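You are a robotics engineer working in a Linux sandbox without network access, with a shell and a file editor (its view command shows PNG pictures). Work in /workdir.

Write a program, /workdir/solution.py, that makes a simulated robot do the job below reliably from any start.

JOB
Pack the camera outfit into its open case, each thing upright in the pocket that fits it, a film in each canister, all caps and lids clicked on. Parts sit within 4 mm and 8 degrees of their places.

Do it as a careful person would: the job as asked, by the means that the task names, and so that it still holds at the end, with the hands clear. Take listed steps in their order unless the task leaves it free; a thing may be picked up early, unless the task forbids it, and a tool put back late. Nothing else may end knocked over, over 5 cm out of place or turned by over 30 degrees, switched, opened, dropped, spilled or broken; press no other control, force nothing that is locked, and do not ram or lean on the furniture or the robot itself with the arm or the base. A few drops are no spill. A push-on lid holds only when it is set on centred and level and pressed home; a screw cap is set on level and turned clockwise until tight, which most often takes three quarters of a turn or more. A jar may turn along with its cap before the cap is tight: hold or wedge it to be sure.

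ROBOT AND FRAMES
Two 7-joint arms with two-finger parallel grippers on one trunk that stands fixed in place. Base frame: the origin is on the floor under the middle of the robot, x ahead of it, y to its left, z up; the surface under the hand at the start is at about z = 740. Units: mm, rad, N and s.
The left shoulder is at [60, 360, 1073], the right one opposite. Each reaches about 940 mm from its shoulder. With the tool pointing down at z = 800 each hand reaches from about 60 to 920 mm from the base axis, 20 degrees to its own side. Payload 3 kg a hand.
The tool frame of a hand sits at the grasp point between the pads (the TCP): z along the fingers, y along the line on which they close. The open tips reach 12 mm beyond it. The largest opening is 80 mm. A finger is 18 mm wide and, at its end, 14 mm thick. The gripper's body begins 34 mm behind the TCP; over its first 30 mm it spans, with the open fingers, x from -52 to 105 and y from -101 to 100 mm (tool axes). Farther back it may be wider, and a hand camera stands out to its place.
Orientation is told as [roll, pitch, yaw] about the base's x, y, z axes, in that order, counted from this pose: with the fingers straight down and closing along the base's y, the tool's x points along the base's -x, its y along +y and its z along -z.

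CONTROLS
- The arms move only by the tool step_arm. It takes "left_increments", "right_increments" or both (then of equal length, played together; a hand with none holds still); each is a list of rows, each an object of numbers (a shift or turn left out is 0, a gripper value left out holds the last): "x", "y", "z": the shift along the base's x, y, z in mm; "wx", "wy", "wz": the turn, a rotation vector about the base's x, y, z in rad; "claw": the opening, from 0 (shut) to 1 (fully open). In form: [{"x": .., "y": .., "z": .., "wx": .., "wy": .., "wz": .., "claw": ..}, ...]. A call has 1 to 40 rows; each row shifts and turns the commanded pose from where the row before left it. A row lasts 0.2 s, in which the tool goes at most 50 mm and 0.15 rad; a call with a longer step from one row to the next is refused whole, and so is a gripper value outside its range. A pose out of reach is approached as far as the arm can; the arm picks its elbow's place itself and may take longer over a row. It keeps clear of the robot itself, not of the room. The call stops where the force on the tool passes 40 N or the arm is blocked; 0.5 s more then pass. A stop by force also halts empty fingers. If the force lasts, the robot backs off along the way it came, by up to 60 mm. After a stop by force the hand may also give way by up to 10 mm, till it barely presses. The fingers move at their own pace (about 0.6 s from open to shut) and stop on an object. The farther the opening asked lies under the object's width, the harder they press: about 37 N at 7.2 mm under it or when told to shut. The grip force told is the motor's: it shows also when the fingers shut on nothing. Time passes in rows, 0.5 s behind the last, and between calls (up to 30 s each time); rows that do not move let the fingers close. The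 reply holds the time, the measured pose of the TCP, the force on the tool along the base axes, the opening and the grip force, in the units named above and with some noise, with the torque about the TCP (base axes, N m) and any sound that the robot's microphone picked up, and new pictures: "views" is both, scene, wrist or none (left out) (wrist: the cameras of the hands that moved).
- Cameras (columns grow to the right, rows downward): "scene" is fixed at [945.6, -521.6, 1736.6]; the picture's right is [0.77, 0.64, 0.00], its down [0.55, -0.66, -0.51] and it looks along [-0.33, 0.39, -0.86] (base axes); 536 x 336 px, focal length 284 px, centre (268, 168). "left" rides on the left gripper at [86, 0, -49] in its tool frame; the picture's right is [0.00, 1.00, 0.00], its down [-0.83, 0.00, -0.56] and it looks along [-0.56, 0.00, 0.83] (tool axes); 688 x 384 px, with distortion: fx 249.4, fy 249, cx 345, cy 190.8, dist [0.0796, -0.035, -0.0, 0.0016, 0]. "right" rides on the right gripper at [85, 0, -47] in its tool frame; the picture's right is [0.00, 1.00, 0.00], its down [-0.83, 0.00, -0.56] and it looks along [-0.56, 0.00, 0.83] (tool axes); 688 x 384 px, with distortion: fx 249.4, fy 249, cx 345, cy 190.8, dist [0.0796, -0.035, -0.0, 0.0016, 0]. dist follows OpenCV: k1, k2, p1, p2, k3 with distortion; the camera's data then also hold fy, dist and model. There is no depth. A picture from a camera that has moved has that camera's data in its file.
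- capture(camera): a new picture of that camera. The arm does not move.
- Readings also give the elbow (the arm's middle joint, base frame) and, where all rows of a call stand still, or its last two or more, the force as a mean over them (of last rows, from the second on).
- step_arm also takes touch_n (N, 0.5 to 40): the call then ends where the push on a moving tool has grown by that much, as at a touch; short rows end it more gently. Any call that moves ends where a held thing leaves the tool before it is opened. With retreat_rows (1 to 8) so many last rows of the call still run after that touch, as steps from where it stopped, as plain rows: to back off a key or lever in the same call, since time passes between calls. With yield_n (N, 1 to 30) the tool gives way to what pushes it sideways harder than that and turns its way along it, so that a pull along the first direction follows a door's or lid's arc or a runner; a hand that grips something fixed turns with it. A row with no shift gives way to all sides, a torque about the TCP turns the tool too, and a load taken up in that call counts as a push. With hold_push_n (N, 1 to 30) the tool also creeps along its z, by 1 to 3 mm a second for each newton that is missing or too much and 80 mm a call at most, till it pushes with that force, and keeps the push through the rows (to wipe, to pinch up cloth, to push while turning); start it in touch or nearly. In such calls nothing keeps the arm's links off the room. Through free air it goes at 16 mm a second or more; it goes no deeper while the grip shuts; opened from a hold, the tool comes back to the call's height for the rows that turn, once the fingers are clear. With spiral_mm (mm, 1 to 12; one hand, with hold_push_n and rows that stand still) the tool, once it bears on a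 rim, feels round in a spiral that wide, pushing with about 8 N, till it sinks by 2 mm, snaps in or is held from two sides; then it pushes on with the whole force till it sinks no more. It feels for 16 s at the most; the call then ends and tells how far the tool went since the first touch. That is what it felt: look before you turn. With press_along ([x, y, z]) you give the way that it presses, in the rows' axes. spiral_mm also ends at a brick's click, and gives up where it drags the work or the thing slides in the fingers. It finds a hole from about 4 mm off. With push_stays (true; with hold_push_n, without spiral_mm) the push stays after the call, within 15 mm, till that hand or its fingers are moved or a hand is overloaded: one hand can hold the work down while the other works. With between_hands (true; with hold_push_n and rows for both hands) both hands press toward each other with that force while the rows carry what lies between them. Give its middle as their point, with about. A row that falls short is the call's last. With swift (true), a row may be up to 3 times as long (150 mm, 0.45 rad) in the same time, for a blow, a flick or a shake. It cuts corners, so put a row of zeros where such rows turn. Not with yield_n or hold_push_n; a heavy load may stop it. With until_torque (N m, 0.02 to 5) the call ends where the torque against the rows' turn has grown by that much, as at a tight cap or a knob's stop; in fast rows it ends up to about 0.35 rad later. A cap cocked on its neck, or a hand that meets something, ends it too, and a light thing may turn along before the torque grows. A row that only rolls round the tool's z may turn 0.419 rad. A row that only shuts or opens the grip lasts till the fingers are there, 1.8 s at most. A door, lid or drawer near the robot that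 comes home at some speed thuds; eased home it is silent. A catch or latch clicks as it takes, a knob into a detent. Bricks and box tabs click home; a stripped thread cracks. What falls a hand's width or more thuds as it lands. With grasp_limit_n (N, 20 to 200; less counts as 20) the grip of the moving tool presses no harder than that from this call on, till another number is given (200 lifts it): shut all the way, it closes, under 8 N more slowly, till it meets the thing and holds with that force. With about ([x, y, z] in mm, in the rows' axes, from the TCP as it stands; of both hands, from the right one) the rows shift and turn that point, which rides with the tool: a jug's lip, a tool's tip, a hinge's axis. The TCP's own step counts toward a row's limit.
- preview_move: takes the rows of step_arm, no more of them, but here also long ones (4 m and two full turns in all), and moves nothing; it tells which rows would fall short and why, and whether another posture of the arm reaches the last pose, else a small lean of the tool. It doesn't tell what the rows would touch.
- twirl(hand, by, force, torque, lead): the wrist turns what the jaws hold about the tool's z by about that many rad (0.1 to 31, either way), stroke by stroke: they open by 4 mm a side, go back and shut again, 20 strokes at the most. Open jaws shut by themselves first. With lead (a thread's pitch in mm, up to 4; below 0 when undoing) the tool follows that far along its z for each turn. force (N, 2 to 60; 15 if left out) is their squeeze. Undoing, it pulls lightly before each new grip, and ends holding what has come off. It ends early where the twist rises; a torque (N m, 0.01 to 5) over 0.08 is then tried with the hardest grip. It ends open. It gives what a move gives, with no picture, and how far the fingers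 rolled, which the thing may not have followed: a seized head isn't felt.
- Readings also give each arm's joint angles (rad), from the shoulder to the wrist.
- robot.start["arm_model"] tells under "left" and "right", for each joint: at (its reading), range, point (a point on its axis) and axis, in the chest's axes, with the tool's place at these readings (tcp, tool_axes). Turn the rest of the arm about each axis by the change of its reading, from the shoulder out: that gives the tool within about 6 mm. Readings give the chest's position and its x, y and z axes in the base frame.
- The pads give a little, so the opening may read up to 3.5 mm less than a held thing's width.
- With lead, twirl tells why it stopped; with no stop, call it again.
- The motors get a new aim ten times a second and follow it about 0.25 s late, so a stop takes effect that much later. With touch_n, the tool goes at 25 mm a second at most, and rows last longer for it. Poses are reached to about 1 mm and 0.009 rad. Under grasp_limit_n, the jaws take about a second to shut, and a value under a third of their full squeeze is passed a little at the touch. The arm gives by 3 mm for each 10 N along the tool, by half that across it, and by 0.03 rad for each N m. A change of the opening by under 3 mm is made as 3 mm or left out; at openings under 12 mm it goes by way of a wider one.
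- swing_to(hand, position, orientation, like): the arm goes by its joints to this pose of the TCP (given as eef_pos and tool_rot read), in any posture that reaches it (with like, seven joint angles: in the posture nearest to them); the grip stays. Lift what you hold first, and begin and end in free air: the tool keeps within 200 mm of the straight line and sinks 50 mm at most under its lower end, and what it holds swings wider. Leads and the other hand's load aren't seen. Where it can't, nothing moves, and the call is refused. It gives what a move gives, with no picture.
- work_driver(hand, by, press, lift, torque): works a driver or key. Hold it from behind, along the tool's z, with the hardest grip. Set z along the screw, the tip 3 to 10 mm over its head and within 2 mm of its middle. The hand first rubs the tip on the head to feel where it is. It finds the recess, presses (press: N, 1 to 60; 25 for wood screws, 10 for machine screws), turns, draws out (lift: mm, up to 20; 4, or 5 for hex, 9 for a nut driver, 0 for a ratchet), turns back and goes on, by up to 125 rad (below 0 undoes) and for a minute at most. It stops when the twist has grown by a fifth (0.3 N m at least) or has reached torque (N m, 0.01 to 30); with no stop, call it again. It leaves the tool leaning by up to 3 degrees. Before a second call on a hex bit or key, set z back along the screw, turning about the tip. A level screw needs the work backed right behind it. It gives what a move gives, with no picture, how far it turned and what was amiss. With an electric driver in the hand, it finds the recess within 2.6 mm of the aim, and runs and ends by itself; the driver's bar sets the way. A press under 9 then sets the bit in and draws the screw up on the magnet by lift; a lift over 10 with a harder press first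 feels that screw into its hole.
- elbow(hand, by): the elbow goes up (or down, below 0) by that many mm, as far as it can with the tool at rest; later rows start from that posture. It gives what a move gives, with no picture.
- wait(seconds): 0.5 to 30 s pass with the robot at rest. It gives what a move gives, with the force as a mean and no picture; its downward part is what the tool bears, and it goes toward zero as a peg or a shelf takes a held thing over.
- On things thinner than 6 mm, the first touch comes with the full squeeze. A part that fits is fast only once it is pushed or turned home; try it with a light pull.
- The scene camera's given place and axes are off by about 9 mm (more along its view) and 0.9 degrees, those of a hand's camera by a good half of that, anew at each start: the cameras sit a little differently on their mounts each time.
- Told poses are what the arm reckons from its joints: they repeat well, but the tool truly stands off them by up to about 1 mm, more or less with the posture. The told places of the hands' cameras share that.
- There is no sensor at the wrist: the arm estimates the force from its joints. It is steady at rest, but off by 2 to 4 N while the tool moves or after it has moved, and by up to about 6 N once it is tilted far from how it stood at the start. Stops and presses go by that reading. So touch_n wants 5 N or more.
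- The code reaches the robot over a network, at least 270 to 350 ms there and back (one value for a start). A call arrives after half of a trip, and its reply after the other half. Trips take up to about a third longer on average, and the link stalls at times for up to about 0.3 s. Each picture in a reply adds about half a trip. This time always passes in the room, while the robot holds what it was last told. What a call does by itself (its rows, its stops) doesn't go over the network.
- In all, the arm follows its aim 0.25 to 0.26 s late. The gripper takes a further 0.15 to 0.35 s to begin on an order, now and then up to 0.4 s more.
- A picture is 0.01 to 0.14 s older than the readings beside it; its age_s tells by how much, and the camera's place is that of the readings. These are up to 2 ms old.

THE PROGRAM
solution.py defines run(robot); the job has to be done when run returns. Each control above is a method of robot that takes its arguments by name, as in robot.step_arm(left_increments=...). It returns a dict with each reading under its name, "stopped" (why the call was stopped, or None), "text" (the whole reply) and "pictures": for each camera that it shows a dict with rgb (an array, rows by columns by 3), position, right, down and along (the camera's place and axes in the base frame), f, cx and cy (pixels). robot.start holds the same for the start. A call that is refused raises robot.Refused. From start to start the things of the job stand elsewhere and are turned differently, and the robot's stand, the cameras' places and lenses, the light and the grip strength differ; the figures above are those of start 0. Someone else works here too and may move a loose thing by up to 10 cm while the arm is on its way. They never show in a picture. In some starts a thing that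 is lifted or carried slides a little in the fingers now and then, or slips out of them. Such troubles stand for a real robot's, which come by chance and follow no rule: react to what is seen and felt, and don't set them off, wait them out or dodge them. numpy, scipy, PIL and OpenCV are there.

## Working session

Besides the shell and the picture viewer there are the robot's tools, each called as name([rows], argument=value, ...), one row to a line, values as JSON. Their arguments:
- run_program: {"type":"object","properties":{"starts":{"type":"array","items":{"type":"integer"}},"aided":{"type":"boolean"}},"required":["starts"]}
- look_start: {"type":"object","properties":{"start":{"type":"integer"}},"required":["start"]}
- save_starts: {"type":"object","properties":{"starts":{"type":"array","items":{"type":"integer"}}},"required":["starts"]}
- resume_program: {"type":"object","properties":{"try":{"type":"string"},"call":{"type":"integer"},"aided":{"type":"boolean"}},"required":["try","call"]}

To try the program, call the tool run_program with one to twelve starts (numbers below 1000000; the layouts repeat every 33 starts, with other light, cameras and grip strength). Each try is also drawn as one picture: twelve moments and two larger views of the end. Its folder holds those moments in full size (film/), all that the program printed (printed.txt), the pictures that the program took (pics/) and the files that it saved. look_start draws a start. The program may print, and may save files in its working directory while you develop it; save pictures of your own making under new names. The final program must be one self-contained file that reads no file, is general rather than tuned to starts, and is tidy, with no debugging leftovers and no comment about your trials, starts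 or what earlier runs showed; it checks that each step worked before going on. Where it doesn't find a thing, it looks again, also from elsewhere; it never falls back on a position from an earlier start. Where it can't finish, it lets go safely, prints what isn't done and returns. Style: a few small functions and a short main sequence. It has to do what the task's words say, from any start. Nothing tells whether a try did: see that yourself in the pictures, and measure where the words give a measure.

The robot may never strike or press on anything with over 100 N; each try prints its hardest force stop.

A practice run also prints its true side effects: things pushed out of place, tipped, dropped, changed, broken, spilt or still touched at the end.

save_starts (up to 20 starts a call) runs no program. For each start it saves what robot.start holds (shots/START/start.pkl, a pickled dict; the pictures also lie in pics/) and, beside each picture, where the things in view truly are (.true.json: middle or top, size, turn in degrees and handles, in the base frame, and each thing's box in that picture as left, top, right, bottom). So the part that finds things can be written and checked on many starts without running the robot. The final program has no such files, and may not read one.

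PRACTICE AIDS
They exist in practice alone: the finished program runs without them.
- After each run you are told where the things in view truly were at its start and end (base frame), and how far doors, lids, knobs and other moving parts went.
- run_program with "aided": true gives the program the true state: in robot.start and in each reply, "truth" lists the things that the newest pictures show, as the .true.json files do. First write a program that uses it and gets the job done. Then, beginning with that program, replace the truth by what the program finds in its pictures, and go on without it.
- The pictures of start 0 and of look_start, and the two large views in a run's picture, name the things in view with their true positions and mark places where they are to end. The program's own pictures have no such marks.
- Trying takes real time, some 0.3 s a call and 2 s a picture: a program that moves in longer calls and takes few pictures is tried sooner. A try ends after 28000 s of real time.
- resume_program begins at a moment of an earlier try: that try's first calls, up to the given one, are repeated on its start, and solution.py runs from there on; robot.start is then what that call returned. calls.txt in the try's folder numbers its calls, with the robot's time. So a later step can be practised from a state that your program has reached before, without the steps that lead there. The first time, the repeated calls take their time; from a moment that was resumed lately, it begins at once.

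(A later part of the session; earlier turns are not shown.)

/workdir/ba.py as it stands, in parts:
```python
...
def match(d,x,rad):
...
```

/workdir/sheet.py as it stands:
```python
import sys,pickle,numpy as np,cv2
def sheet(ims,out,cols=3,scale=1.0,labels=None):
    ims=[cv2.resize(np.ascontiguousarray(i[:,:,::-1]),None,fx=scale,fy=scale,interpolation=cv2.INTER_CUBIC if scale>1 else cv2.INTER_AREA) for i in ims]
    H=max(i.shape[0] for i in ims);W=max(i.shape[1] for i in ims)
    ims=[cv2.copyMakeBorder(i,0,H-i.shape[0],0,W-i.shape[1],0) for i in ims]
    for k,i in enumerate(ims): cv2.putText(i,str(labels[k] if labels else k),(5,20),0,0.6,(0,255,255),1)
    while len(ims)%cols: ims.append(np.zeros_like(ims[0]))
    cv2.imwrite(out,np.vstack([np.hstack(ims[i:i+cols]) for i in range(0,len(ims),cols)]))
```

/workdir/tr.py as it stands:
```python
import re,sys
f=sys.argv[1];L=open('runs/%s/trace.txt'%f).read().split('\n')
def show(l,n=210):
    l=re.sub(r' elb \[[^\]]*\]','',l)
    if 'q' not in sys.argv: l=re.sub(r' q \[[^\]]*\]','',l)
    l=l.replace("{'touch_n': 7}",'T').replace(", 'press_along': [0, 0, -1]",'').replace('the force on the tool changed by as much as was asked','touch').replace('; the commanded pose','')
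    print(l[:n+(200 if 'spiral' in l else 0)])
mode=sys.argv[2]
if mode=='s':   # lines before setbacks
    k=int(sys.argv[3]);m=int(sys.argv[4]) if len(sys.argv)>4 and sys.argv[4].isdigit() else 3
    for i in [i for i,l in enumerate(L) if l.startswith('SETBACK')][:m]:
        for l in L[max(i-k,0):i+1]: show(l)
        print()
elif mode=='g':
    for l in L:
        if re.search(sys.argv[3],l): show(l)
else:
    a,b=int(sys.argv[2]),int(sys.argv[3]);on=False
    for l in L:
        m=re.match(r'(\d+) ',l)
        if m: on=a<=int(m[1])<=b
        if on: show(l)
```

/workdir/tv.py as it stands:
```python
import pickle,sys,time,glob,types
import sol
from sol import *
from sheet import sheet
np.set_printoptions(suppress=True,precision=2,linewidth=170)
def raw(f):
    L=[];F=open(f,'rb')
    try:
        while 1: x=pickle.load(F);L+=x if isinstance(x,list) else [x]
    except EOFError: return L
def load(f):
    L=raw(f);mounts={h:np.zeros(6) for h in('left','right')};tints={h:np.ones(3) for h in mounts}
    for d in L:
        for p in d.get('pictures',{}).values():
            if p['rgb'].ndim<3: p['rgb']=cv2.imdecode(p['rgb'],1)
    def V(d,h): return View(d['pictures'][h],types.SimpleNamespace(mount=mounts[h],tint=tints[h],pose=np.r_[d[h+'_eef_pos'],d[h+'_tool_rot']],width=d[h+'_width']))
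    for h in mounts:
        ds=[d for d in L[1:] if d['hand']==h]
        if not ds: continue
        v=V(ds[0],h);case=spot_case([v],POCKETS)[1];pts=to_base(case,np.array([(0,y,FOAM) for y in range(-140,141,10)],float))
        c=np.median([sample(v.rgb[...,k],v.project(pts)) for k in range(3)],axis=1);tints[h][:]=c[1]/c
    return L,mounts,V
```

```bash
cd /workdir && grep -n -E "PACK|SETBACK|pressed|along|snap|RIGHT|SLIDE|ASIDE|seated|base " runs/027_start180/trace.txt | cut -c1-170 | head -70
```

```text
70:SLIDE ['canister', 'light meter', 'film', 'film'] [-60. 210.]
71:ASIDE flash unit [562. 229.] [444. 396.] left 0.0 6.0
92:ASIDE camera [672. 308.] [684. 444.] left 0.0 6.0
144:SLIDE ['canister', 'light meter', 'film', 'film'] [  60.19417071 -207.42520827]
145:ASIDE film [ 878. -178.] [ 756. -444.] right 0.3 6.0
165:ASIDE film [ 908. -127.] [ 636. -396.] right 0.6 6.0
183:ASIDE canister [ 783. -251.] [ 780. -300.] right 0.0 6.0
201:ASIDE canister [ 952. -311.] [ 780. -516.] right 0.8 4.4
248:SLIDE ['light meter'] [-180. -210.]
249:ASIDE canister lid [ 591. -318.] [ 492. -468.] right 0.0 6.0
264:SETBACK the canister lid slipped
285:SLIDE ['light meter'] [-180. -210.]
286:ASIDE large lens cap [ 425. -383.] [ 420. -492.] right 0.0 6.0
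304:ASIDE medium lens cap [ 465. -219.] [ 492. -564.] right 0.0 6.0
321:ASIDE film [ 637. -396.] [ 708. -540.] right 0.0 6.0
334:SETBACK the film slipped
356:SLIDE ['light meter'] [-180. -210.]
390:SLIDE ['light meter'] [181.3729725  209.89110234]
391:ASIDE light meter [893.  60.] [804. 276.] left 0.8 6.0
446:ASIDE film [ 655. -487.] [ 540. -372.] right 0.0 6.0
464:ASIDE fallen film [ 679. -467.] [ 684. -468.] right 0.0 6.0
481:RIGHT fallen film [ 683.39 -468.51  740.      0.      0.     -1.43]
516:PACK canister [ 779. -517.] right [46.  0.  0.  0.] 6.0 6.0
538:seated True [ 0.34   0.57  -0.676  0.002  0.005  0.004]
542:PACK film [493. 541.] left [45.  0.  0.  0.] 6.0 5.1
559:base [ 0.73 -0.9   0.    0.    0.    0.  ] 87 87
564:seated True [ 0.263 -0.442 -2.376  0.002 -0.002 -0.002]
568:PACK canister lid [ 548. -461.] right [14.5  0.   0.   0. ] 6.0 6.0
585:base [ 0.24 -0.99  0.    0.    0.    0.  ] 112 116
594:pressed 0.4
595:481 1080.9 r 12 {'hold_push_n': 10, 'press_along': [0, 0, -1], 'spiral_mm': 3}  [604.7, -96.6, 815.1] [0.0, -0.002, 0.991] F [-2.4, -2.9, 9.3] w 37.8 q [0.38, 0.56, 0
597:pressed 0.4
600:along 1.3508838 1.2932398
609:pressed 0.3
610:seated True [2.531 3.662 0.324 0.    0.    0.004]
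614:PACK canister [ 701. -359.] right [46.  0.  0.  0.] 6.0 6.0
634:seated True [ 0.218  0.626 -0.776 -0.002  0.     0.001]
638:PACK film [ 755. -444.] right [45.  0.  0.  0.] 6.0 5.1
654:base [-0.06  0.19  0.    0.    0.    0.  ] 89 96
662:seated True [ 0.696 -0.283 -2.976 -0.001  0.003  0.   ]
666:PACK canister lid [ 809. -382.] right [14.5  0.   0.   0. ] 6.0 6.0
683:base [0.45 0.1  0.   0.   0.   0.  ] 106 113
691:555 1203.2 r 16 {'touch_n': 27}  [604.8, -48.9, 810.7] [0.002, -0.003, 1.005] F [-0.5, 0.3, -0.8] w 37.6 q [0.42, 0.62, 0.1, 1.91, -0.1, 0.62, -0.42] elb [285.0, -251
692:pressed -3.4
693:seated True [ 0.83   0.513 -3.376  0.002 -0.003  0.001]
697:PACK canister [ 779. -299.] right [46.  0.  0.  0.] 6.0 6.0
722:seated True [ 0.662  0.204 -0.676 -0.004  0.     0.004]
726:PACK film [ 540. -372.] right [45.  0.  0.  0.] 6.0 5.1
742:base [ 0.69 -0.59  0.    0.    0.    0.  ] 93 99
749:seated True [-0.362  0.468 -2.976  0.     0.002 -0.002]
753:PACK canister lid [ 693. -282.] right [14.5  0.   0.   0. ] 6.0 6.0
769:base [-1.17 -0.3   0.    0.    0.    0.  ] 112 117
777:622 1310.0 r 16 {'touch_n': 27}  [603.9, 2.9, 811.6] [-0.002, -0.014, 1.0] F [-0.8, -1.0, 1.2] w 37.6 q [0.47, 0.68, 0.13, 1.8, -0.12, 0.65, -0.34] elb [289.0, -232.0
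778:pressed -2.2
779:seated True [ 1.703  2.232 -2.176 -0.002 -0.014  0.   ]
783:PACK short lens [453. 306.] left [42.  0.  0.  0.] 6.0 6.0
806:seated True [ 0.059  0.013 -0.576  0.003 -0.001 -0.003]
810:PACK small lens cap [ 573. -498.] right [14.5  0.   0.   0. ] 6.0 4.5
825:SETBACK the small lens cap slipped
846:PACK small lens cap [ 589. -328.] right [14.5  0.   0.   0. ] 6.0 4.5
851:SETBACK the small lens cap is not where it was
872:PACK small lens cap [ 587. -248.] right [14.5  0.   0.   0. ] 6.0 4.5
888:base [-0.28 -0.32  0.    0.    0.    0.  ] 56 64
893:716 1482.6 r 14 {'touch_n': 27}  [605.6, -151.8, 802.9] [0.0, -0.002, 1.0] F [-0.7, -0.6, 3.4] w 44.0 q [0.08, 0.56, 0.27, 2.08, -0.28, 0.54, -0.44] elb [293.0, -319.
894:pressed -0.8
895:seated True [ 0.937  0.183 -0.776  0.    -0.002 -0.003]
899:PACK medium lens [410. 207.] right [47.  0.  0.  0.] 6.0 6.0
923:seated True [ 0.311 -0.557 -0.376  0.002  0.     0.005]
927:PACK medium lens cap [ 492. -565.] right [14.5  0.   0.   0. ] 6.0 4.5
943:base [-0.02 -0.36  0.    0.    0.    0.  ] 81 97
```

```bash
cd /workdir && grep -n -E "stock|SETBACK|RIGHT|SLIDE|ASIDE" runs/027_start185/trace.txt | cut -c1-250 | head -12; cat tj2.py
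```

```text
69:stock [('light meter', [630.0, 549.0]), ('flash unit', [736.0, 426.0]), ('canister', [668.0, -354.0]), ('film', [610.0, -428.0]), ('canister lid', [538.0, -499.0]), ('medium lens cap', [697.0, -498.0]), ('canister', [895.0, -46.0]), ('canister lid
70:SLIDE ['canister', 'small lens cap'] [-60. 210.]
71:ASIDE flash unit [736. 426.] [732. 492.] left 0.0 6.0
89:ASIDE camera [622. 391.] [516. 588.] left 0.0 6.0
109:ASIDE medium lens [479. 342.] [396. 204.] left 0.0 6.0
158:SLIDE ['canister', 'small lens cap'] [  61.75539777 -209.49163012]
159:ASIDE small lens cap [ 879. -158.] [ 756. -348.] right 0.3 6.0
180:ASIDE canister [895. -46.] [ 636. -276.] right 0.8 6.0
186:SETBACK the canister is not where it was
207:stock [('light meter', [630.0, 549.0]), ('canister', [668.0, -354.0]), ('film', [610.0, -428.0]), ('canister lid', [538.0, -499.0]), ('medium lens cap', [697.0, -498.0]), ('canister lid', [890.0, -399.0]), ('canister', [819.0, -291.0]), ('film', 
208:SLIDE [] [  61.75539777 -209.49163012]
399:SETBACK found no way to move the canister
# the planner on a logged state
import sys
from tj import *
from tv import raw
from ov import KINDS
def logged(run,i=-1):
    L=raw('runs/%s/log.pkl'%run);e=L[i]['extra']
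    w=World(R());w.case=w.home=e['case'];w.loose=[Thing(KINDS[n],p) for n,p in e['loose']]
    k=e['packed']+L[i]['tag'].startswith('after');w.packed,w.todo=w.todo[:k],w.todo[k:]
    w.mat=np.array([(x,y,740.) for x in range(230,1060,24) for y in range(-520,521,24)])
    return w
if __name__=='__main__':
    w=logged(sys.argv[1]);print(w.case,[(t.kind.name,t.pose[:2].round()) for t in w.loose])
    t=[t for t in w.loose if t.kind is w.todo[0].kind][0]
    for name,b in(('fixed',w.fixed()),('all',w.blocks(t))):
        print(name,[(g.side,g.hold[2:5].round(2).tolist(),round(k.gap,1)) for g,k in takes(t,b)])
    try: fill(w,w.todo[0])
    except Setback as e: print(e)
    print(OUT)
    goal=Thing(t.kind,compose(w.case,w.todo[0].pose))
    puts=[(grip, put) for grip in grips(t.kind, UPRIGHT) if (put := stance(grip, goal, w.blocks()))]
    print([(g.side,g.hold[2:5].round(2).tolist(),round(merit(g,p),1)) for g,p in puts])
```

```bash
cd /workdir && python3 tr.py 027_start180 473 494 | cut -c1-330; python3 tr.py 027_start180 203 216 | cut -c1-200; python3 - <<'EOF'
from tv import raw
L=raw('runs/027_start180/log.pkl')
last=None
for i,d in enumerate(L):
    T=[(t['centre'],t.get('tilt')) for t in d.get('truth',[]) if t['name']=='canister lid' and (t.get('tilt') or 0)>20]
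    if T and T!=last: print(i,d.get('n'),d['tag'],T)
    last=T or last
EOF
```

```text
473 capture right log 124 seat:canister lid
base [ 0.24 -0.99  0.    0.    0.    0.  ] 112 116
474 1053.6 r 4   [605.1, -100.1, 829.9] [-0.003, 0.0, 1.006] F [-0.3, -1.0, 1.3] w 38.1  
475 1054.7 r 1   [603.3, -100.0, 830.2] [-0.003, 0.0, 1.006] F [0.9, -1.3, -0.9] w 38.1  
476 1055.8 r 1   [604.2, -99.4, 829.0] [0.005, -0.002, 0.996] F [0.2, -1.3, -0.9] w 38.1  
477 1056.8 r 1   [604.6, -99.9, 829.2] [0.002, -0.002, 1.0] F [-0.5, -1.2, -0.8] w 38.1  
478 1057.8 r 1   [604.5, -99.7, 828.0] [0.002, -0.002, 1.009] F [0.1, -0.9, -0.4] w 38.1  
479 1059.6 r 4 T  [604.2, -99.8, 820.5] [0.002, -0.002, 1.009] F [-0.1, 0.0, 1.1] w 38.1 stopped in row 4 (right hand): touch now l 
lowered [ 0.131 -0.138  5.624  0.002 -0.002  0.006]
480 1063.4 r 17 {'touch_n': 27}  [604.9, -99.1, 815.3] [0.0, -0.004, 1.009] F [0.3, -0.8, 0.7] w 37.8 stopped in row 15 (right hand): touch now  
pressed 0.4
481 1080.9 r 12 {'hold_push_n': 10, 'spiral_mm': 3}  [604.7, -96.6, 815.1] [0.0, -0.002, 0.991] F [-2.4, -2.9, 9.3] w 37.8  ['the right tool went since the first touch: [0.3, 2.6, 0.0]']
482 1083.7 r 13 {'touch_n': 27}  [606.1, -96.8, 815.3] [0.0, -0.004, 1.009] F [0.7, 0.4, 2.8] w 37.8 stopped in row 10 (right hand): touch now  
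pressed 0.4
483 1085.4 r 4   [604.3, -97.2, 836.5] [0.0, -0.002, 1.007] F [-0.2, -0.2, -1.8] w 37.8  
484 capture right log 125 seat:canister lid
along 1.3508838 1.2932398
485 1087.0 r 1   [605.9, -97.4, 836.2] [0.003, 0.007, 0.998] F [-1.3, -0.1, -1.6] w 37.8  
486 1088.0 r 1   [605.9, -95.9, 836.4] [0.0, -0.002, 1.009] F [-1.5, -0.3, -1.5] w 37.8  
487 1089.1 r 1   [605.8, -97.5, 835.4] [0.0, -0.002, 0.998] F [-1.0, 0.3, -1.2] w 37.8  
488 1090.2 r 1   [606.5, -96.7, 835.5] [0.0, -0.002, 1.0] F [-1.2, 0.2, -1.9] w 37.8  
489 1091.2 r 1   [606.3, -96.3, 834.3] [-0.003, 0.005, 1.005] F [-0.8, -0.8, -1.0] w 37.8  
490 1093.6 r 6 T  [606.2, -95.7, 815.3] [-0.003, 0.005, 1.005] F [-0.5, -1.1, 0.8] w 37.8 stopped in row 6 (right hand): touch now l 
lowered [ 0.1    1.1    0.424 -0.003  0.005  0.002]
491 1096.5 r 13 {'touch_n': 27}  [606.6, -96.0, 815.2] [0.0, 0.0, 1.007] F [-0.6, -0.9, 1.6] w 37.8 stopped in row 10 (right hand): touch now  
pressed 0.3
seated True [2.531 3.662 0.324 0.    0.    0.004]
492 1097.9 r 1  claw [605.7, -96.7, 815.0] [0.0, 0.0, 1.007] F [-0.3, -0.7, -0.7] w 48.0  
493 1099.6 r 4   [603.5, -99.5, 854.3] [0.0, 0.0, 1.007] F [-0.4, -0.5, -1.5] w 48.0  
494 capture right log 126 after:canister lid
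PACK canister [ 701. -359.] right [46.  0.  0.  0.] 6.0 6.0
203 459.7 r 1  claw [656.8, -189.7, 796.0] [0.003, 0.0, 0.0] F [-1.0, -0.5, 0.1] w 19.8  
204 461.6 r 5   [656.3, -188.8, 838.7] [-0.003, -0.005, -0.018] F [1.5, -0.9, -0.4] w 19.8  
205 capture left log 57 slide:
206 capture right log 58 slide:
track [-0.922  0.005  0.     0.     0.     0.005] 196 213
SLIDE ['light meter'] [-180. -210.]
ASIDE canister lid [ 591. -318.] [ 492. -468.] right 0.0 6.0
207 481.6 l 12   [491.4, 587.2, 1031.3] [0.002, -0.002, -0.003] F [-0.4, -0.7, 0.3] w 19.8  
208 483.1 r 1  claw [656.3, -188.8, 838.5] [-0.003, -0.005, -0.018] F [1.5, -1.1, -0.9] w 55.0  
209 485.1 r 5   [591.1, -317.1, 796.2] [-0.002, -0.004, 0.598] F [1.7, 0.7, 0.1] w 55.0  
210 capture right log 59 hover:canister lid
seen [-0.115 -0.064  0.     0.     0.     0.   ] 0.82
211 486.9 r 1   [591.3, -317.1, 796.3] [-0.002, -0.004, 0.597] F [1.7, 0.6, 0.0] w 55.0  
212 490.0 r 11 T  [591.5, -316.8, 755.8] [-0.002, -0.004, 0.597] F [-1.1, -0.5, 0.0] w 55.0  
213 491.9 r 1  claw [591.5, -316.8, 755.6] [-0.002, -0.004, 0.597] F [-1.2, -0.2, -0.2] w 37.8  
214 493.6 r 4   [590.1, -317.6, 794.6] [-0.002, -0.004, 0.597] F [-0.3, -0.8, -1.6] w 37.8  
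215 capture right log 60 lifted:canister lid
held [ 0.663  0.26  -0.002 -0.     0.     0.   ] 0.44
216 497.0 r 9   [492.2, -467.5, 795.7] [0.003, -0.002, 0.195] F [0.2, 0.5, -1.6] w 28.4  
```

```bash
cd /workdir && python3 ov.py 027_start180:124,125,126,120 | cut -c1-200; python3 - <<'EOF'
from tv import raw
L=raw('runs/027_start180/log.pkl')
for i in (119,120,121,124,125,126,len(L)-1):
    d=L[i];print(i,d['tag'],[(t['centre'],t.get('tilt'),t['yaw']) for t in d.get('truth',[]) if t['name']=='canister lid'],[(t['centre'],t.get('tilt')) for t in d.get('truth',[]) if t['name']=='film canister' and t['centre'][2]>770])
print(L[125]['truth'][0])
EOF
```

```text
027_start180 124 seat:canister lid believed [605.23 -99.77 840.2   -0.     0.     1.01] true (array([ 693.  , -282.  ,  740.  ,    0.  ,    0.  ,   -0.05]), 0)
027_start180 125 seat:canister lid believed [604.7  -97.22 821.2    0.    -0.     1.01] true (array([ 693.  , -282.  ,  740.  ,    0.  ,    0.  ,   -0.05]), 0)
119 seat:film [([693.0, -282.0, 745.0], 0, -3.0)] [([604.0, -99.0, 779.0], 0)]
120 after:film [([693.0, -282.0, 745.0], 0, -3.0)] [([605.0, -100.0, 779.0], 0)]
121 hover:canister lid [([693.0, -282.0, 745.0], 0, -3.0)] [([605.0, -100.0, 779.0], 0)]
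124 seat:canister lid [([693.0, -282.0, 745.0], 0, -3.0)] [([605.0, -100.0, 779.0], 0)]
125 seat:canister lid [([693.0, -282.0, 745.0], 0, -3.0)] [([605.0, -97.0, 779.0], 0)]
126 after:canister lid [([693.0, -282.0, 745.0], 0, -3.0)] [([605.0, -98.0, 779.0], 0)]
222 after:light meter [([605.0, 1.0, 804.0], 0, 4.0)] [([605.0, 1.0, 778.0], 0), ([605.0, -98.0, 778.0], 0), ([603.0, -50.0, 778.0], 0)]
{'name': 'film camera', 'centre': [681.0, 453.0, 783.0], 'size': [128.0, 46.0, 86.0], 'yaw': 171.0, 'tilt': 0, 'foot_top_z': [740.0, 826.0]}
```

View /workdir/view/a.png

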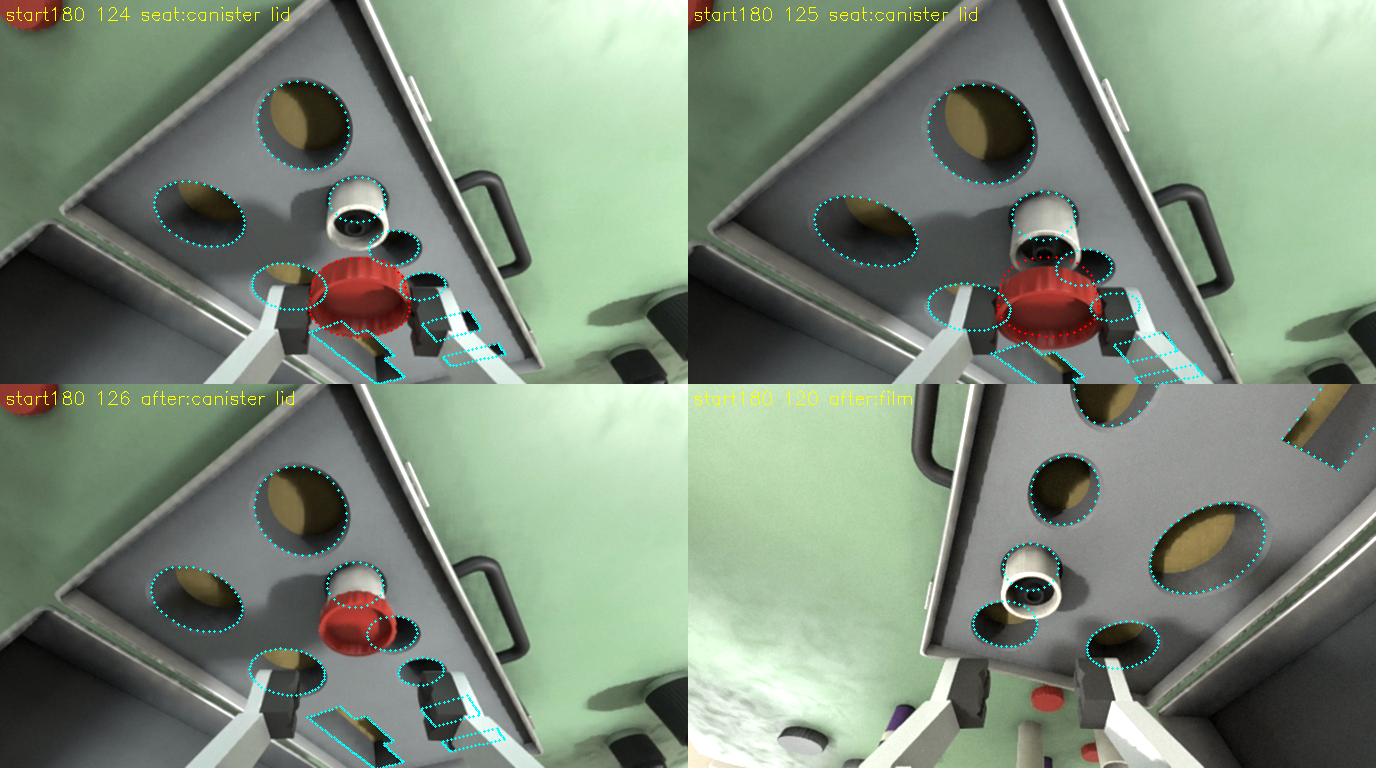

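```bash
cd /workdir && grep -B2 "^along" runs/02[1-7]*/trace.txt | grep -E "capture|along" | sed 's/runs.//; s/.trace.txt.//' | paste - - | awk '{$1=$1};1' | cut -c1-150; cat tv.py | head -40; cat tc7.py; python3 tc7.py 026 | tail -8 | cut -c1-220
```

```text
023_start106536 capture right log 113 seat:canister lid 023_start106along 1.5729061 1.5456796
023_start108335 capture right log 84 seat:canister lid 023_start108along 1.7928748 1.8112406
023_start108507 capture right log 115 seat:canister lid 023_start108along -0.31513402 -0.29987553
023_start108717 capture right log 151 seat:large lens cap 023_start108along 0.041204803 0.048511587
023_start135373 capture right log 107 seat:canister lid 023_start135along 1.7346413 1.6310375
023_start135641 capture right log 158 seat:medium lens cap 023_start135along 0.177808 -0.28837216
023_start135696 capture right log 169 seat:large lens cap 023_start135along 1.0776298 0.47628358
023_start138375 capture right log 104 seat:canister lid 023_start138along 2.0087674 1.9864426
023_start142350 capture right log 84 seat:canister lid 023_start142along 1.6540287 1.6323968
023_start143479 capture right log 109 seat:small lens cap 023_start143along 0.3506811 -0.14179407
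023_start145559 capture right log 145 seat:small lens cap 023_start145along -0.13288766 -0.6315948
023_start149453 capture right log 120 seat:small lens cap 023_start149along -0.02785674 -0.41923088
023_start149558 capture right log 141 seat:large lens cap 023_start149along 0.057491552 -0.4503466
023_start150128 capture right log 46 seat:canister lid 023_start150along 2.0728405 2.0650742
023_start150239 capture right log 62 seat:canister lid 023_start150along -0.15886006 -0.16187873
023_start150271 capture right log 68 seat:canister lid 023_start150along 2.1693115 2.1030672
023_start150426 capture left log 94 seat:small lens cap 023_start150along -0.01703116 -0.53281486
023_start150558 capture right log 115 seat:large lens cap 023_start150along 0.7173725 0.03962121
024_start108420 capture right log 114 seat:canister lid 024_start108along 2.215482 1.3456113
024_start115363 capture right log 96 seat:canister lid 024_start115along 1.9600453 1.7442977
024_start115500 capture right log 127 seat:canister lid 024_start115along 2.0985687 1.2111048
024_start135437 capture right log 118 seat:canister lid 024_start135along 1.7993987 0.6628326
024_start135494 capture right log 129 seat:small lens cap 024_start135along 1.277488 0.5970799
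024_start138523 capture right log 130 seat:large lens cap 024_start138along 1.5503254 0.95254
024_start150132 capture right log 46 seat:canister lid 024_start150along 2.3379667 1.7638344
024_start150240 capture right log 72 seat:canister lid 024_start150along 2.49454 1.5121903
024_start150405 capture right log 108 seat:medium lens cap 024_start150along 1.9408436 1.2025641
024_start151411 capture right log 106 seat:small lens cap 024_start151along 0.9623252 0.30322722
024_start152255 capture right log 70 seat:canister lid 024_start152along 1.9947 0.8304942
024_start152385 capture right log 101 seat:canister lid 024_start152along 2.195835 1.1639788
024_start154419 capture right log 106 seat:canister lid 024_start154along 1.9696627 0.8919427
024_start155293 capture right log 81 seat:canister lid 024_start155along 2.100297 2.072641
024_start155438 capture right log 112 seat:canister lid 024_start155along 1.7378497 0.61917007
024_start155494 capture right log 123 seat:small lens cap 024_start155along 0.119431645 -0.49443084
024_start155549 capture right log 134 seat:medium lens cap 024_start155along 1.4880335 0.8591462
024_start155609 capture right log 145 seat:large lens cap 024_start155along 1.4093488 0.8095042
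025_start156373 capture right log 100 seat:canister lid 025_start156along 0.14005162 0.21095717
025_start156489 capture right log 126 seat:medium lens cap 025_start156along 0.6957401 0.037497077
025_start157753 capture right log 209 seat:canister lid 025_start157along -0.09765541 -0.1797128
025_start157842 capture right log 228 seat:small lens cap 025_start157along -0.19877672 -0.1651091
025_start157869 capture right log 234 seat:small lens cap 025_start157along -0.32293278 -0.3045168
025_start157895 capture right log 240 seat:small lens cap 025_start157along 0.3010476 -0.38260633
025_start157952 capture right log 251 seat:medium lens cap 025_start157along 0.6401972 -0.05245577
025_start1571000 capture right log 262 seat:large lens cap 025_start157along -0.37723827 -0.30088133
025_start1581177 capture right log 403 seat:canister lid 025_start158along 1.7102219 1.7176056
025_start159246 capture right log 69 seat:canister lid 025_start159along 2.4830089 2.3570838
025_start159515 capture right log 133 seat:medium lens cap 025_start159along -0.15148172 -0.20605348
025_start159542 capture right log 139 seat:medium lens cap 025_start159along -0.1746099 -0.2949308
025_start159605 capture right log 155 seat:large lens cap 025_start159along -0.16601081 -0.34827536
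025_start160463 capture right log 122 seat:small lens cap 025_start160along -0.1911967 -0.16857551
025_start160489 capture right log 128 seat:small lens cap 025_start160along 0.5125786 -0.14478366
025_start160556 capture right log 142 seat:medium lens cap 025_start160along 0.71076554 0.13518356
025_start161520 capture right log 141 seat:canister lid 025_start161along 0.05643145 0.025715755
025_start161658 capture right log 177 seat:medium lens cap 025_start161along 0.0041881 -0.020381823
025_start161725 capture left log 193 seat:large lens cap 025_start161along -0.32288653 -0.24614064
025_start161757 capture right log 199 seat:large lens cap 025_start161along 0.516152 -0.11896552
025_start162235 capture right log 66 seat:canister lid 025_start162along 2.1242337 2.0735266
025_start162303 capture right log 82 seat:canister lid 025_start162along -0.33387926 -0.34221518
025_start162330 capture left log 88 seat:canister lid 025_start162along -0.16864274 -0.29573065
025_start162460 capture right log 122 seat:canister lid 025_start162along -0.24551132 -0.24697421
025_start162489 capture left log 128 seat:canister lid 025_start162along 1.9443208 2.0642455
025_start162539 capture right log 139 seat:small lens cap 025_start162along -0.167044 -0.17714824
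025_start162562 capture right log 145 seat:small lens cap 025_start162along -0.4630069 -0.42989442
025_start162631 capture right log 161 seat:medium lens cap 025_start162along 0.50571847 -0.20064354
025_start162683 capture right log 172 seat:large lens cap 025_start162along -0.26142427 -0.1343307
025_start163293 capture right log 78 seat:canister lid 025_start163along -0.08187564 -0.12981835
025_start163387 capture right log 99 seat:canister lid 025_start163along 1.3737814 1.3903633
025_start163449 capture right log 115 seat:canister lid 025_start163along 0.27560225 0.21513312
025_start163551 capture right log 141 seat:small lens cap 025_start163along 0.34583798 -0.32382962
025_start163639 capture right log 162 seat:large lens cap 025_start163along -0.15550885 -0.1725304
025_start163684 capture right log 177 seat:large lens cap 025_start163along -0.1471427 -0.1796424
025_start163741 capture right log 194 seat:large lens cap 025_start163along -0.35805815 -0.22280635
025_start163794 capture left log 203 seat:large lens cap 025_start163along -0.16790481 -0.20537308
025_start163849 capture left log 212 seat:large lens cap 025_start163along -0.39928564 -0.42309606
025_start163906 capture left log 221 seat:large lens cap 025_start163along -0.19036147 -0.18782263
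025_start164237 capture right log 68 seat:canister lid 025_start164along -0.16393591 -0.16930617
025_start164294 capture left log 77 seat:canister lid 025_start164along -0.21359907 -0.06691344
025_start164356 capture right log 94 seat:canister lid 025_start164along -0.076225094 -0.153815
025_start164536 capture right log 133 seat:canister lid 025_start164along 0.04751104 0.12964122
025_start164605 capture right log 150 seat:canister lid 025_start164along -0.20540147 -0.17401636
025_start164661 capture right log 159 seat:canister lid 025_start164along 0.4401529 0.3844895
026_start176411 capture right log 108 seat:canister lid 026_start176along -0.23276863 -0.16130118
027_start178336 capture right log 92 seat:canister lid 027_start178along -0.04153927 -0.04679582
027_start180484 capture right log 125 seat:canister lid 027_start180along 1.3508838 1.2932398
import pickle,sys,time,glob,types
import sol
from sol import *
from sheet import sheet
np.set_printoptions(suppress=True,precision=2,linewidth=170)
def raw(f):
    L=[];F=open(f,'rb')
    try:
        while 1: x=pickle.load(F);L+=x if isinstance(x,list) else [x]
    except EOFError: return L
def load(f):
    L=raw(f);mounts={h:np.zeros(6) for h in('left','right')};tints={h:np.ones(3) for h in mounts}
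    for d in L:
        for p in d.get('pictures',{}).values():
            if p['rgb'].ndim<3: p['rgb']=cv2.imdecode(p['rgb'],1)
    def V(d,h): return View(d['pictures'][h],types.SimpleNamespace(mount=mounts[h],tint=tints[h],pose=np.r_[d[h+'_eef_pos'],d[h+'_tool_rot']],width=d[h+'_width']))
    for h in mounts:
        ds=[d for d in L[1:] if d['hand']==h]
        if not ds: continue
        v=V(ds[0],h);case=spot_case([v],POCKETS)[1];pts=to_base(case,np.array([(0,y,FOAM) for y in range(-140,141,10)],float))
        c=np.median([sample(v.rgb[...,k],v.project(pts)) for k in range(3)],axis=1);tints[h][:]=c[1]/c
    return L,mounts,V
import sys,glob,re
for f in sorted(sum([glob.glob('runs/%s*/trace.txt'%a) for a in sys.argv[1:]],[])):
    out='';what='';on=False
    for l in open(f):
        m=re.match(r'\d+ capture \w+ log \d+ (\w+):(.*)',l)
        if m: what=m[2] if m[1]=='seat' else ''
        if not('lid' in what or 'cap' in what): continue
        if l.startswith('base'): out+='  '+what[0].upper()+':';on=True
        if not on: continue
        if l.startswith('lowered'): out+='%.0f,'%float(l[9:-2].split()[2])
        if 'hold_push' in l: out+='S' if 'spiral' in l else 'P'
        if l.startswith('pressed'): out+='P%.0f'%float(l.split()[1])
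        if 'snap' in l: out+='!'
        if l.startswith(('along','seated','SETBACK')): on=False
    print(f[5:-10].replace('start',''),out)
026_165   C:1,!P-0  C:5,P2S!P-2  C:4,!P-0  S:7,P4S!P-2  M:1,!P-0  L:1,!P-1
026_166   C:5,!P-4  C:3,!P-6  C:4,!P-3  S:1,!P-2  M:1,!P-1  L:1,!P-2
026_167   C:1,!P-3  C:1,!P-3  C:1,!P-1  S:6,!P-3  M:1,!P0  L:1,!P-1
026_168   C:1,!P-3  C:5,!P-4  C:1,!P-4  S:1,!P-0  M:1,!P-0  L:2,!P-1
026_170   C:7,P2S!P-0  C:6,!P-10  C:2,!P-2  S:7,!P-1  M:8,P5S!P1  L:7,!P1
026_172   C:1,!P-1  C:5,P1S!P-4  C:5,!P-1  S:1,!P-0  M:1,!P-0  L:1,!P-1
026_174   C:5,!P-3  C:6,!P-2  C:1,!P-3  S:7,!P0  M:2,!P-2  L:2,!P-1
026_176   C:6,P5S!P1  C:5,!P-0  C:6,P5SP4  C:6,P6S!P0  S:1,!P-0  M:5,!P0  L:2,!P0
```

```bash
cd /workdir && ls runs | cut -c1-3 | uniq -c | tr '\n' ' '; echo; python3 - <<'EOF'
import glob,re
tot=0
for f in sorted(glob.glob('runs/0*/trace.txt')):
    if f[5:8] in('023','024','025'): continue
    what='';snap=False
    for l in open(f):
        m=re.match(r'\d+ capture \w+ log \d+ (\w+):(.*)',l)
        if m and m[1]=='hover': what=m[2];snap=False
        if 'snap' in l or 'click' in l: snap=True
        if l.startswith('seated True') and ('lid' in what or 'cap' in what):
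            tot+=1
            if not snap: print(f[5:-10],what,l.strip()[:60])
print(tot)
EOF
cat tq.py | head -30
```

```text
      1 002       1 004       1 005       1 006       1 007       1 008       1 009       4 010       2 011       1 012       1 013       6 014       1 015      12 016       4 017       4 018       3 019       3 020      10 021      10 022      10 023      10 024      10 025      10 026      10 027 
027_start180 canister lid seated True [2.531 3.662 0.324 0.    0.    0.004]
305
from tp import *
T=[box((100,1200),(-800,800),(700,735))]
for cx,cy in [(656,-115),(656,-15),(656,135),(706,135),(757,-15)]:
    case=pose_of(cx,cy,740);done=[];print(cx,cy)
    for seat in seats():
        B=T+placed(CASE_PARTS+blocks_of(done),case);goal=Thing(seat.kind,compose(case,seat.pose));r={}
        for g in grips(seat.kind,(0,.15,-.15,.3,-.3)):
            st=stance(g,goal,B,(9,))
            if st.gap>TIGHT: r.setdefault(g.side,[]).append('%.2f/%.0f/%.1f/%.1f'%(g.tilt,g.height,st.pose[5],st.gap))
        if seat.kind is not FILM and (seat.kind not in (CANISTER,LID) or seat.pose[1]>0): print('  %-16s'%seat.kind.name,{k:(len(v),v[:2]) for k,v in r.items()})
        done.append(seat)
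```

```bash
cd /workdir && cat dev_y.py | head -50; python3 - <<'EOF'
import glob,re
tot=0
for f in sorted(glob.glob('runs/02[345]*/trace.txt')):
    what='';snap=False
    for l in open(f):
        m=re.match(r'\d+ capture \w+ log \d+ (\w+):(.*)',l)
        if m and m[1]=='hover': what=m[2];snap=False
        if 'snap' in l or 'click' in l: snap=True
        if l.startswith('seated True') and ('lid' in what or 'cap' in what):
            tot+=1
            if not snap: print(f[5:-10],what,l.strip()[:60])
print(tot)
EOF
grep -h -o "\['[^]]*\(snap\|click\|thud\|sound\)[^]]*\]" runs/02*/trace.txt | sed 's/[0-9.-]\+/N/g' | sort | uniq -c | sort -rn | head
```

```text
# ---- practice harness: a deaf ear and a poor re-grip
RNG = [None]
_click, _note, _pick = click_on, Arm.note, pick_up
DEAF = [False]


def note2(self, reply, disturbed=False):
    try: _note(self, reply, disturbed)
    finally:
        if DEAF[0]: self.clicked = False


Arm.note = note2


def rng(arm):
    if RNG[0] is None: RNG[0] = np.random.default_rng(int(abs(arm.pose[:2].sum()) * 10))
    return RNG[0].random()


def click_on(arm, goal, base, before):
    r = rng(arm); DEAF[0] = r < 0.2; LAZY[0] = 3 * (r > 0.75)
    if DEAF[0]: say("DEAF", arm.kind.name)
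    if LAZY[0]: say("LAZY", arm.kind.name, arm.hold[4])
    try: return _click(arm, goal, base, before)
    finally: DEAF[0] = False; LAZY[0] = 0


ONCE = set()
LAZY = [0]


def lazy(f):
    def g(*a):
        if LAZY[0]: LAZY[0] -= 1
        else: f(*a)
    return g


Arm.press, Arm.feel = lazy(Arm.press), lazy(Arm.feel)


def pick_up(world, thing, grip, take):
    arm = _pick(world, thing, grip, take)
    if thing.kind in (CAMERA, LENSES[2], FLASH, CANISTER) and thing.kind not in ONCE and grip.hold[4] == 0:
        ONCE.add(thing.kind)
        if rng(arm) < (0.5 if thing.kind is CAMERA else 0.15):
            knob = thing.kind is CAMERA and rng(arm) < 0.6
154
    350 ['heard: snap']
     17 ['heard: snap', 'stops so far: N, the hardest at N N']
      9 ['heard: thud']
      2 ['heard: thud', 'stops so far: N, the hardest at N N']
```

```bash
cd /workdir && cat > tcam.py <<'EOF'
import glob,re,sys
for f in sorted(sum([glob.glob('runs/%s*/trace.txt'%a) for a in sys.argv[1:]],[])):
    on=False;out=''
    for l in open(f):
        if l.startswith('PACK camera'): on=True;out=f[5:-10].replace('start','')+' '+l.split(']')[1].split('[')[0].strip()[0]+' '+l.split(']')[1].split()[-1]
        if not on: continue
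        n=[float(x) for x in re.findall(r'-?\d+\.\d*',l)]
        if l.startswith('seen'): out+=' seen %5.1f %5.1f %6.3f s%.2f'%(n[0],n[1],n[5],n[6])
        if l.startswith('held'): out+=' | held %5.1f %5.1f %6.3f s%.2f'%(n[0],n[1],n[5],n[6])
        if l.startswith('lowered'): out+=' | low %5.1f %5.1f %5.1f'%tuple(n[:3])
        if l.startswith('seated'): out+=' | OK %5.1f %5.1f'%tuple(n[:2])
        if l.startswith(('seated','SETBACK')): print(out,l.strip()[8:] if l[0]=='S' else '');on=False
EOF
python3 tcam.py 021 022 026 027
```

```text
021_24 l 3.14 seen  -0.2   0.5  0.001 s0.48 | held   0.7  -0.8  0.021 s0.39 | low   0.0  -0.1   0.4 | OK   0.0  -0.1 
021_25 l 3.14 seen   0.1  -0.6 -0.008 s0.45 | held  -0.6  -0.3  0.007 s0.52 | low   0.2  -0.3  -0.6 | OK   0.2  -0.3 
021_26 l 3.14 seen  -0.2  -0.2  0.005 s0.48 | held   0.1   0.9 -0.041 s0.36 | low  -0.0  -0.1  26.6 | OK  -1.0   1.3 
021_27 l 3.14 seen   0.4  -0.0  0.003 s0.45 | held  -0.1   0.2 -0.004 s0.48 the camera slipped out of the fingers
021_27 l 3.14 seen   0.7   0.3  0.003 s0.40 | held   0.5  -0.7  0.014 s0.40 | low  -0.6  -0.3  27.2 | OK   0.7  -0.4 
021_28 l 3.14 seen  -1.0  -0.1  0.002 s0.46 | held   1.5  -1.5  0.031 s0.37 the camera slipped out of the fingers
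021_28 l 3.14 seen  -0.7  -0.1  0.002 s0.47 | held  -0.3  -1.9  0.033 s0.43 | low   0.3   0.2   0.3 | OK   0.3   0.2 
021_29 l 3.14 seen  -0.1  -1.4  0.008 s0.46 | held   0.6   0.4 -0.012 s0.43 | low  -0.3   0.8  -0.6 | OK  -0.3   0.8 
021_30 l 3.14 seen   1.3  -0.1  0.035 s0.43 | held   0.9  -0.5  0.023 s0.56 the camera slipped out of the fingers
021_31 l 3.14 seen  -0.7   0.2  0.005 s0.51 | held   1.6  -0.9  0.006 s0.50 | low  -0.5  -0.4  -0.4 | OK  -0.5  -0.4 
021_71 l 3.14 seen   0.1   0.2 -0.001 s0.60 | held   1.3  -0.2 -0.001 s0.38 | low   0.3   0.1  -0.4 | OK   0.3   0.1 
021_80 l 3.14 seen   0.0   0.0  0.003 s0.47 | held   1.0   2.1 -0.047 s0.46 | low  -0.1   0.1  27.7 | OK  -2.3   0.1 
022_100 l 3.14 seen   0.5  -0.2  0.002 s0.54 | held   0.1  -0.4  0.020 s0.44 | low   0.3   0.2  30.9 | OK  -0.3  -0.3 
022_100 l 3.14 seen   0.1  -0.1 -0.002 s0.50 | held   0.4   0.4 -0.008 s0.32 | low   0.7   0.1  26.6 | OK  -0.4  -0.6 
022_101 l 3.14 seen  -0.1   0.1  0.001 s0.54 | held   0.2  -0.5  0.000 s0.42 | low   0.1   0.2  -0.4 | OK   0.1   0.2 
022_103 l 3.14 seen   0.1  -0.3 -0.007 s0.42 | held  -1.1   1.1 -0.034 s0.43 | low   0.8  -0.4  28.0 | OK  -1.0  -0.3 
022_107 l 3.14 seen   0.5  -0.1 -0.004 s0.56 | held   0.1   0.3 -0.007 s0.53 | low   1.0   0.1   1.0 | OK   1.0   0.1 
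022_114 l 3.14 seen   0.1   0.7 -0.000 s0.49 | held  -1.0   0.4 -0.012 s0.47 | low   0.2   1.1   0.3 | OK   0.2   1.1 
022_115 l 3.14 seen  -0.1   0.0 -0.001 s0.48 | held   0.1  -0.8  0.027 s0.47 | low   0.3  -0.9   0.5 | OK   0.3  -0.9 
022_131 l 3.14 seen  -0.6   0.2  0.001 s0.46 | held  -0.2   2.3 -0.047 s0.44 | low   1.4  -0.3  28.2 | OK  -2.7  -0.7 
022_30 l 3.14 seen   1.6  -0.4  0.040 s0.45 | held  -0.5  -0.0  0.035 s0.63 | low   0.1  -0.7  27.6 | OK  -1.6  -1.4 
026_158 l 3.14 seen   0.2  -0.2  0.001 s0.46 | held  -0.7   2.2 -0.043 s0.39 | low   0.6   0.2  27.1 | OK  -1.0   0.9 
026_164 l 3.14 seen  -0.3   0.1 -0.001 s0.43 | held   0.0   0.3 -0.003 s0.45 | low  -0.4   0.7   0.5 | OK  -0.4   0.7 
026_165 l 3.14 seen   0.0  -1.0  0.007 s0.35 | held  -1.8  -0.2  0.009 s0.50 | low   0.5  -0.9  -0.5 | OK   0.5  -0.9 
026_166 l 3.14 seen   0.2   0.2 -0.000 s0.50 | held   0.2  -2.2  0.033 s0.44 | low   0.7   0.4  27.5 | OK   2.6   2.1 
026_167 l 3.14 seen  -0.0  -0.1  0.001 s0.49 | held  -0.5   0.7 -0.010 s0.56 | low   0.0   1.4  -0.4 | OK   0.0   1.4 
026_168 l 3.14 seen  -0.0   0.1  0.000 s0.49 | held  -0.0  -1.1  0.020 s0.46 | low   0.8   0.0  25.4 the camera did not go home
026_168 l 3.14 seen   0.4  -0.1 -0.000 s0.47 | held   0.3  -1.5  0.037 s0.38 | low  -0.1  -0.1  27.5 | OK   1.6   0.2 
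026_170 l 3.14 seen  -0.8   0.6  0.001 s0.40 | held  -0.8   0.0  0.002 s0.41 | low   0.4  -0.2  28.3 | OK  -1.3   0.6 
026_172 l 3.14 seen  -0.2  -0.4  0.003 s0.46 | held  -0.9  -0.7  0.002 s0.57 | low  -0.3   0.3  -0.6 | OK  -0.3   0.3 
026_174 l 3.14 seen  -0.1  -0.5 -0.000 s0.52 | held   3.3   1.8 -0.006 s0.06 the camera slipped
026_174 l 3.14 seen   0.3   0.1  0.000 s0.51 | held   0.4  -0.1 -0.002 s0.51 | low   0.7   0.3  -0.1 | OK   0.7   0.3 
026_176 l 3.14 seen  -0.4   0.5 -0.004 s0.50 | held  -1.1   0.8 -0.018 s0.55 | low   1.0   0.3  28.3 | OK  -0.0   0.5 
027_177 l 3.14 seen  -0.1  -0.2 -0.000 s0.74 | held   2.0  -3.4  0.068 s0.61 | low  -0.8  -0.5  28.2 | OK   2.5   1.1 
027_178 l 3.14 seen  -0.2  -0.1 -0.003 s0.74 | held  -0.6   0.0 -0.008 s0.61 | low   0.1  -0.2   5.2 the camera did not go home
027_178 l 3.14 seen  -0.5   0.3  0.000 s0.50 the camera slipped
027_178 l 3.14 seen   0.6  -0.4  0.001 s0.44 | held  -0.9   8.1 -0.191 s0.05 | low  -0.3  -0.6  26.2 the camera did not go home
027_178 l 3.14 seen   0.6   0.3  0.003 s0.68 | held   0.9  -1.5  0.030 s0.72 | low   0.1  -0.1  28.7 the camera did not go home
027_178 l 3.14 seen   0.1  -0.3  0.001 s0.49 | held   0.1  -1.1  0.013 s0.65 | low  -0.2  -0.4  26.2 | OK   1.6  -1.9 
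027_179 l 3.14 seen   0.1  -0.4 -0.003 s0.63 | held  -0.4  -0.2  0.003 s0.68 | low   0.8   0.3   1.2 | OK   0.8   0.3 
027_180 l 3.14 seen  -0.4  -1.1  0.009 s0.73 | held   1.9  -1.5  0.029 s0.62 | low  -0.5  -0.6  26.8 | OK   0.8   0.8 
027_181 l 3.14 seen   0.3  -0.2  0.000 s0.68 | held   0.0  -2.0  0.036 s0.59 | low  -0.1   0.2  27.7 | OK   1.2  -0.2 
027_182 l 3.14 seen  -0.3  -0.4  0.003 s0.63 | held   1.1  -0.8  0.010 s0.59 | low   0.5   0.4  25.8 the camera did not go home
027_182 l 3.14 seen   0.0   0.0 -0.002 s0.49 | held   0.4  -0.6  0.008 s0.70 | low  -0.0  -0.2  -0.3 | OK  -0.0  -0.2 
027_183 l 3.14 seen  -0.9  -0.6 -0.012 s0.62 | held   0.5  -2.1  0.050 s0.53 | low  -1.0   0.3  27.1 the camera did not go home
027_183 l 3.14 seen   0.5  -0.1 -0.002 s0.60 | held   0.4  -1.8  0.027 s0.50 | low   0.1   0.2  -0.8 | OK   0.1   0.2 
027_184 l 3.14 seen  -0.1  -0.3  0.001 s0.53 | held  -0.2  -0.4  0.003 s0.62 | low   0.8  -0.5   0.1 | OK   0.8  -0.5 
027_185 l 3.14 seen   0.5  -0.4 -0.002 s0.65 | held   0.8   0.2 -0.003 s0.62 | low  -0.6   0.6  -0.2 | OK  -0.6   0.6 
027_186 l 3.14 seen   0.1  -0.5  0.000 s0.67 | held  -0.1   0.1 -0.006 s0.72 | low   0.5   0.1   0.5 | OK   0.5   0.1 
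```

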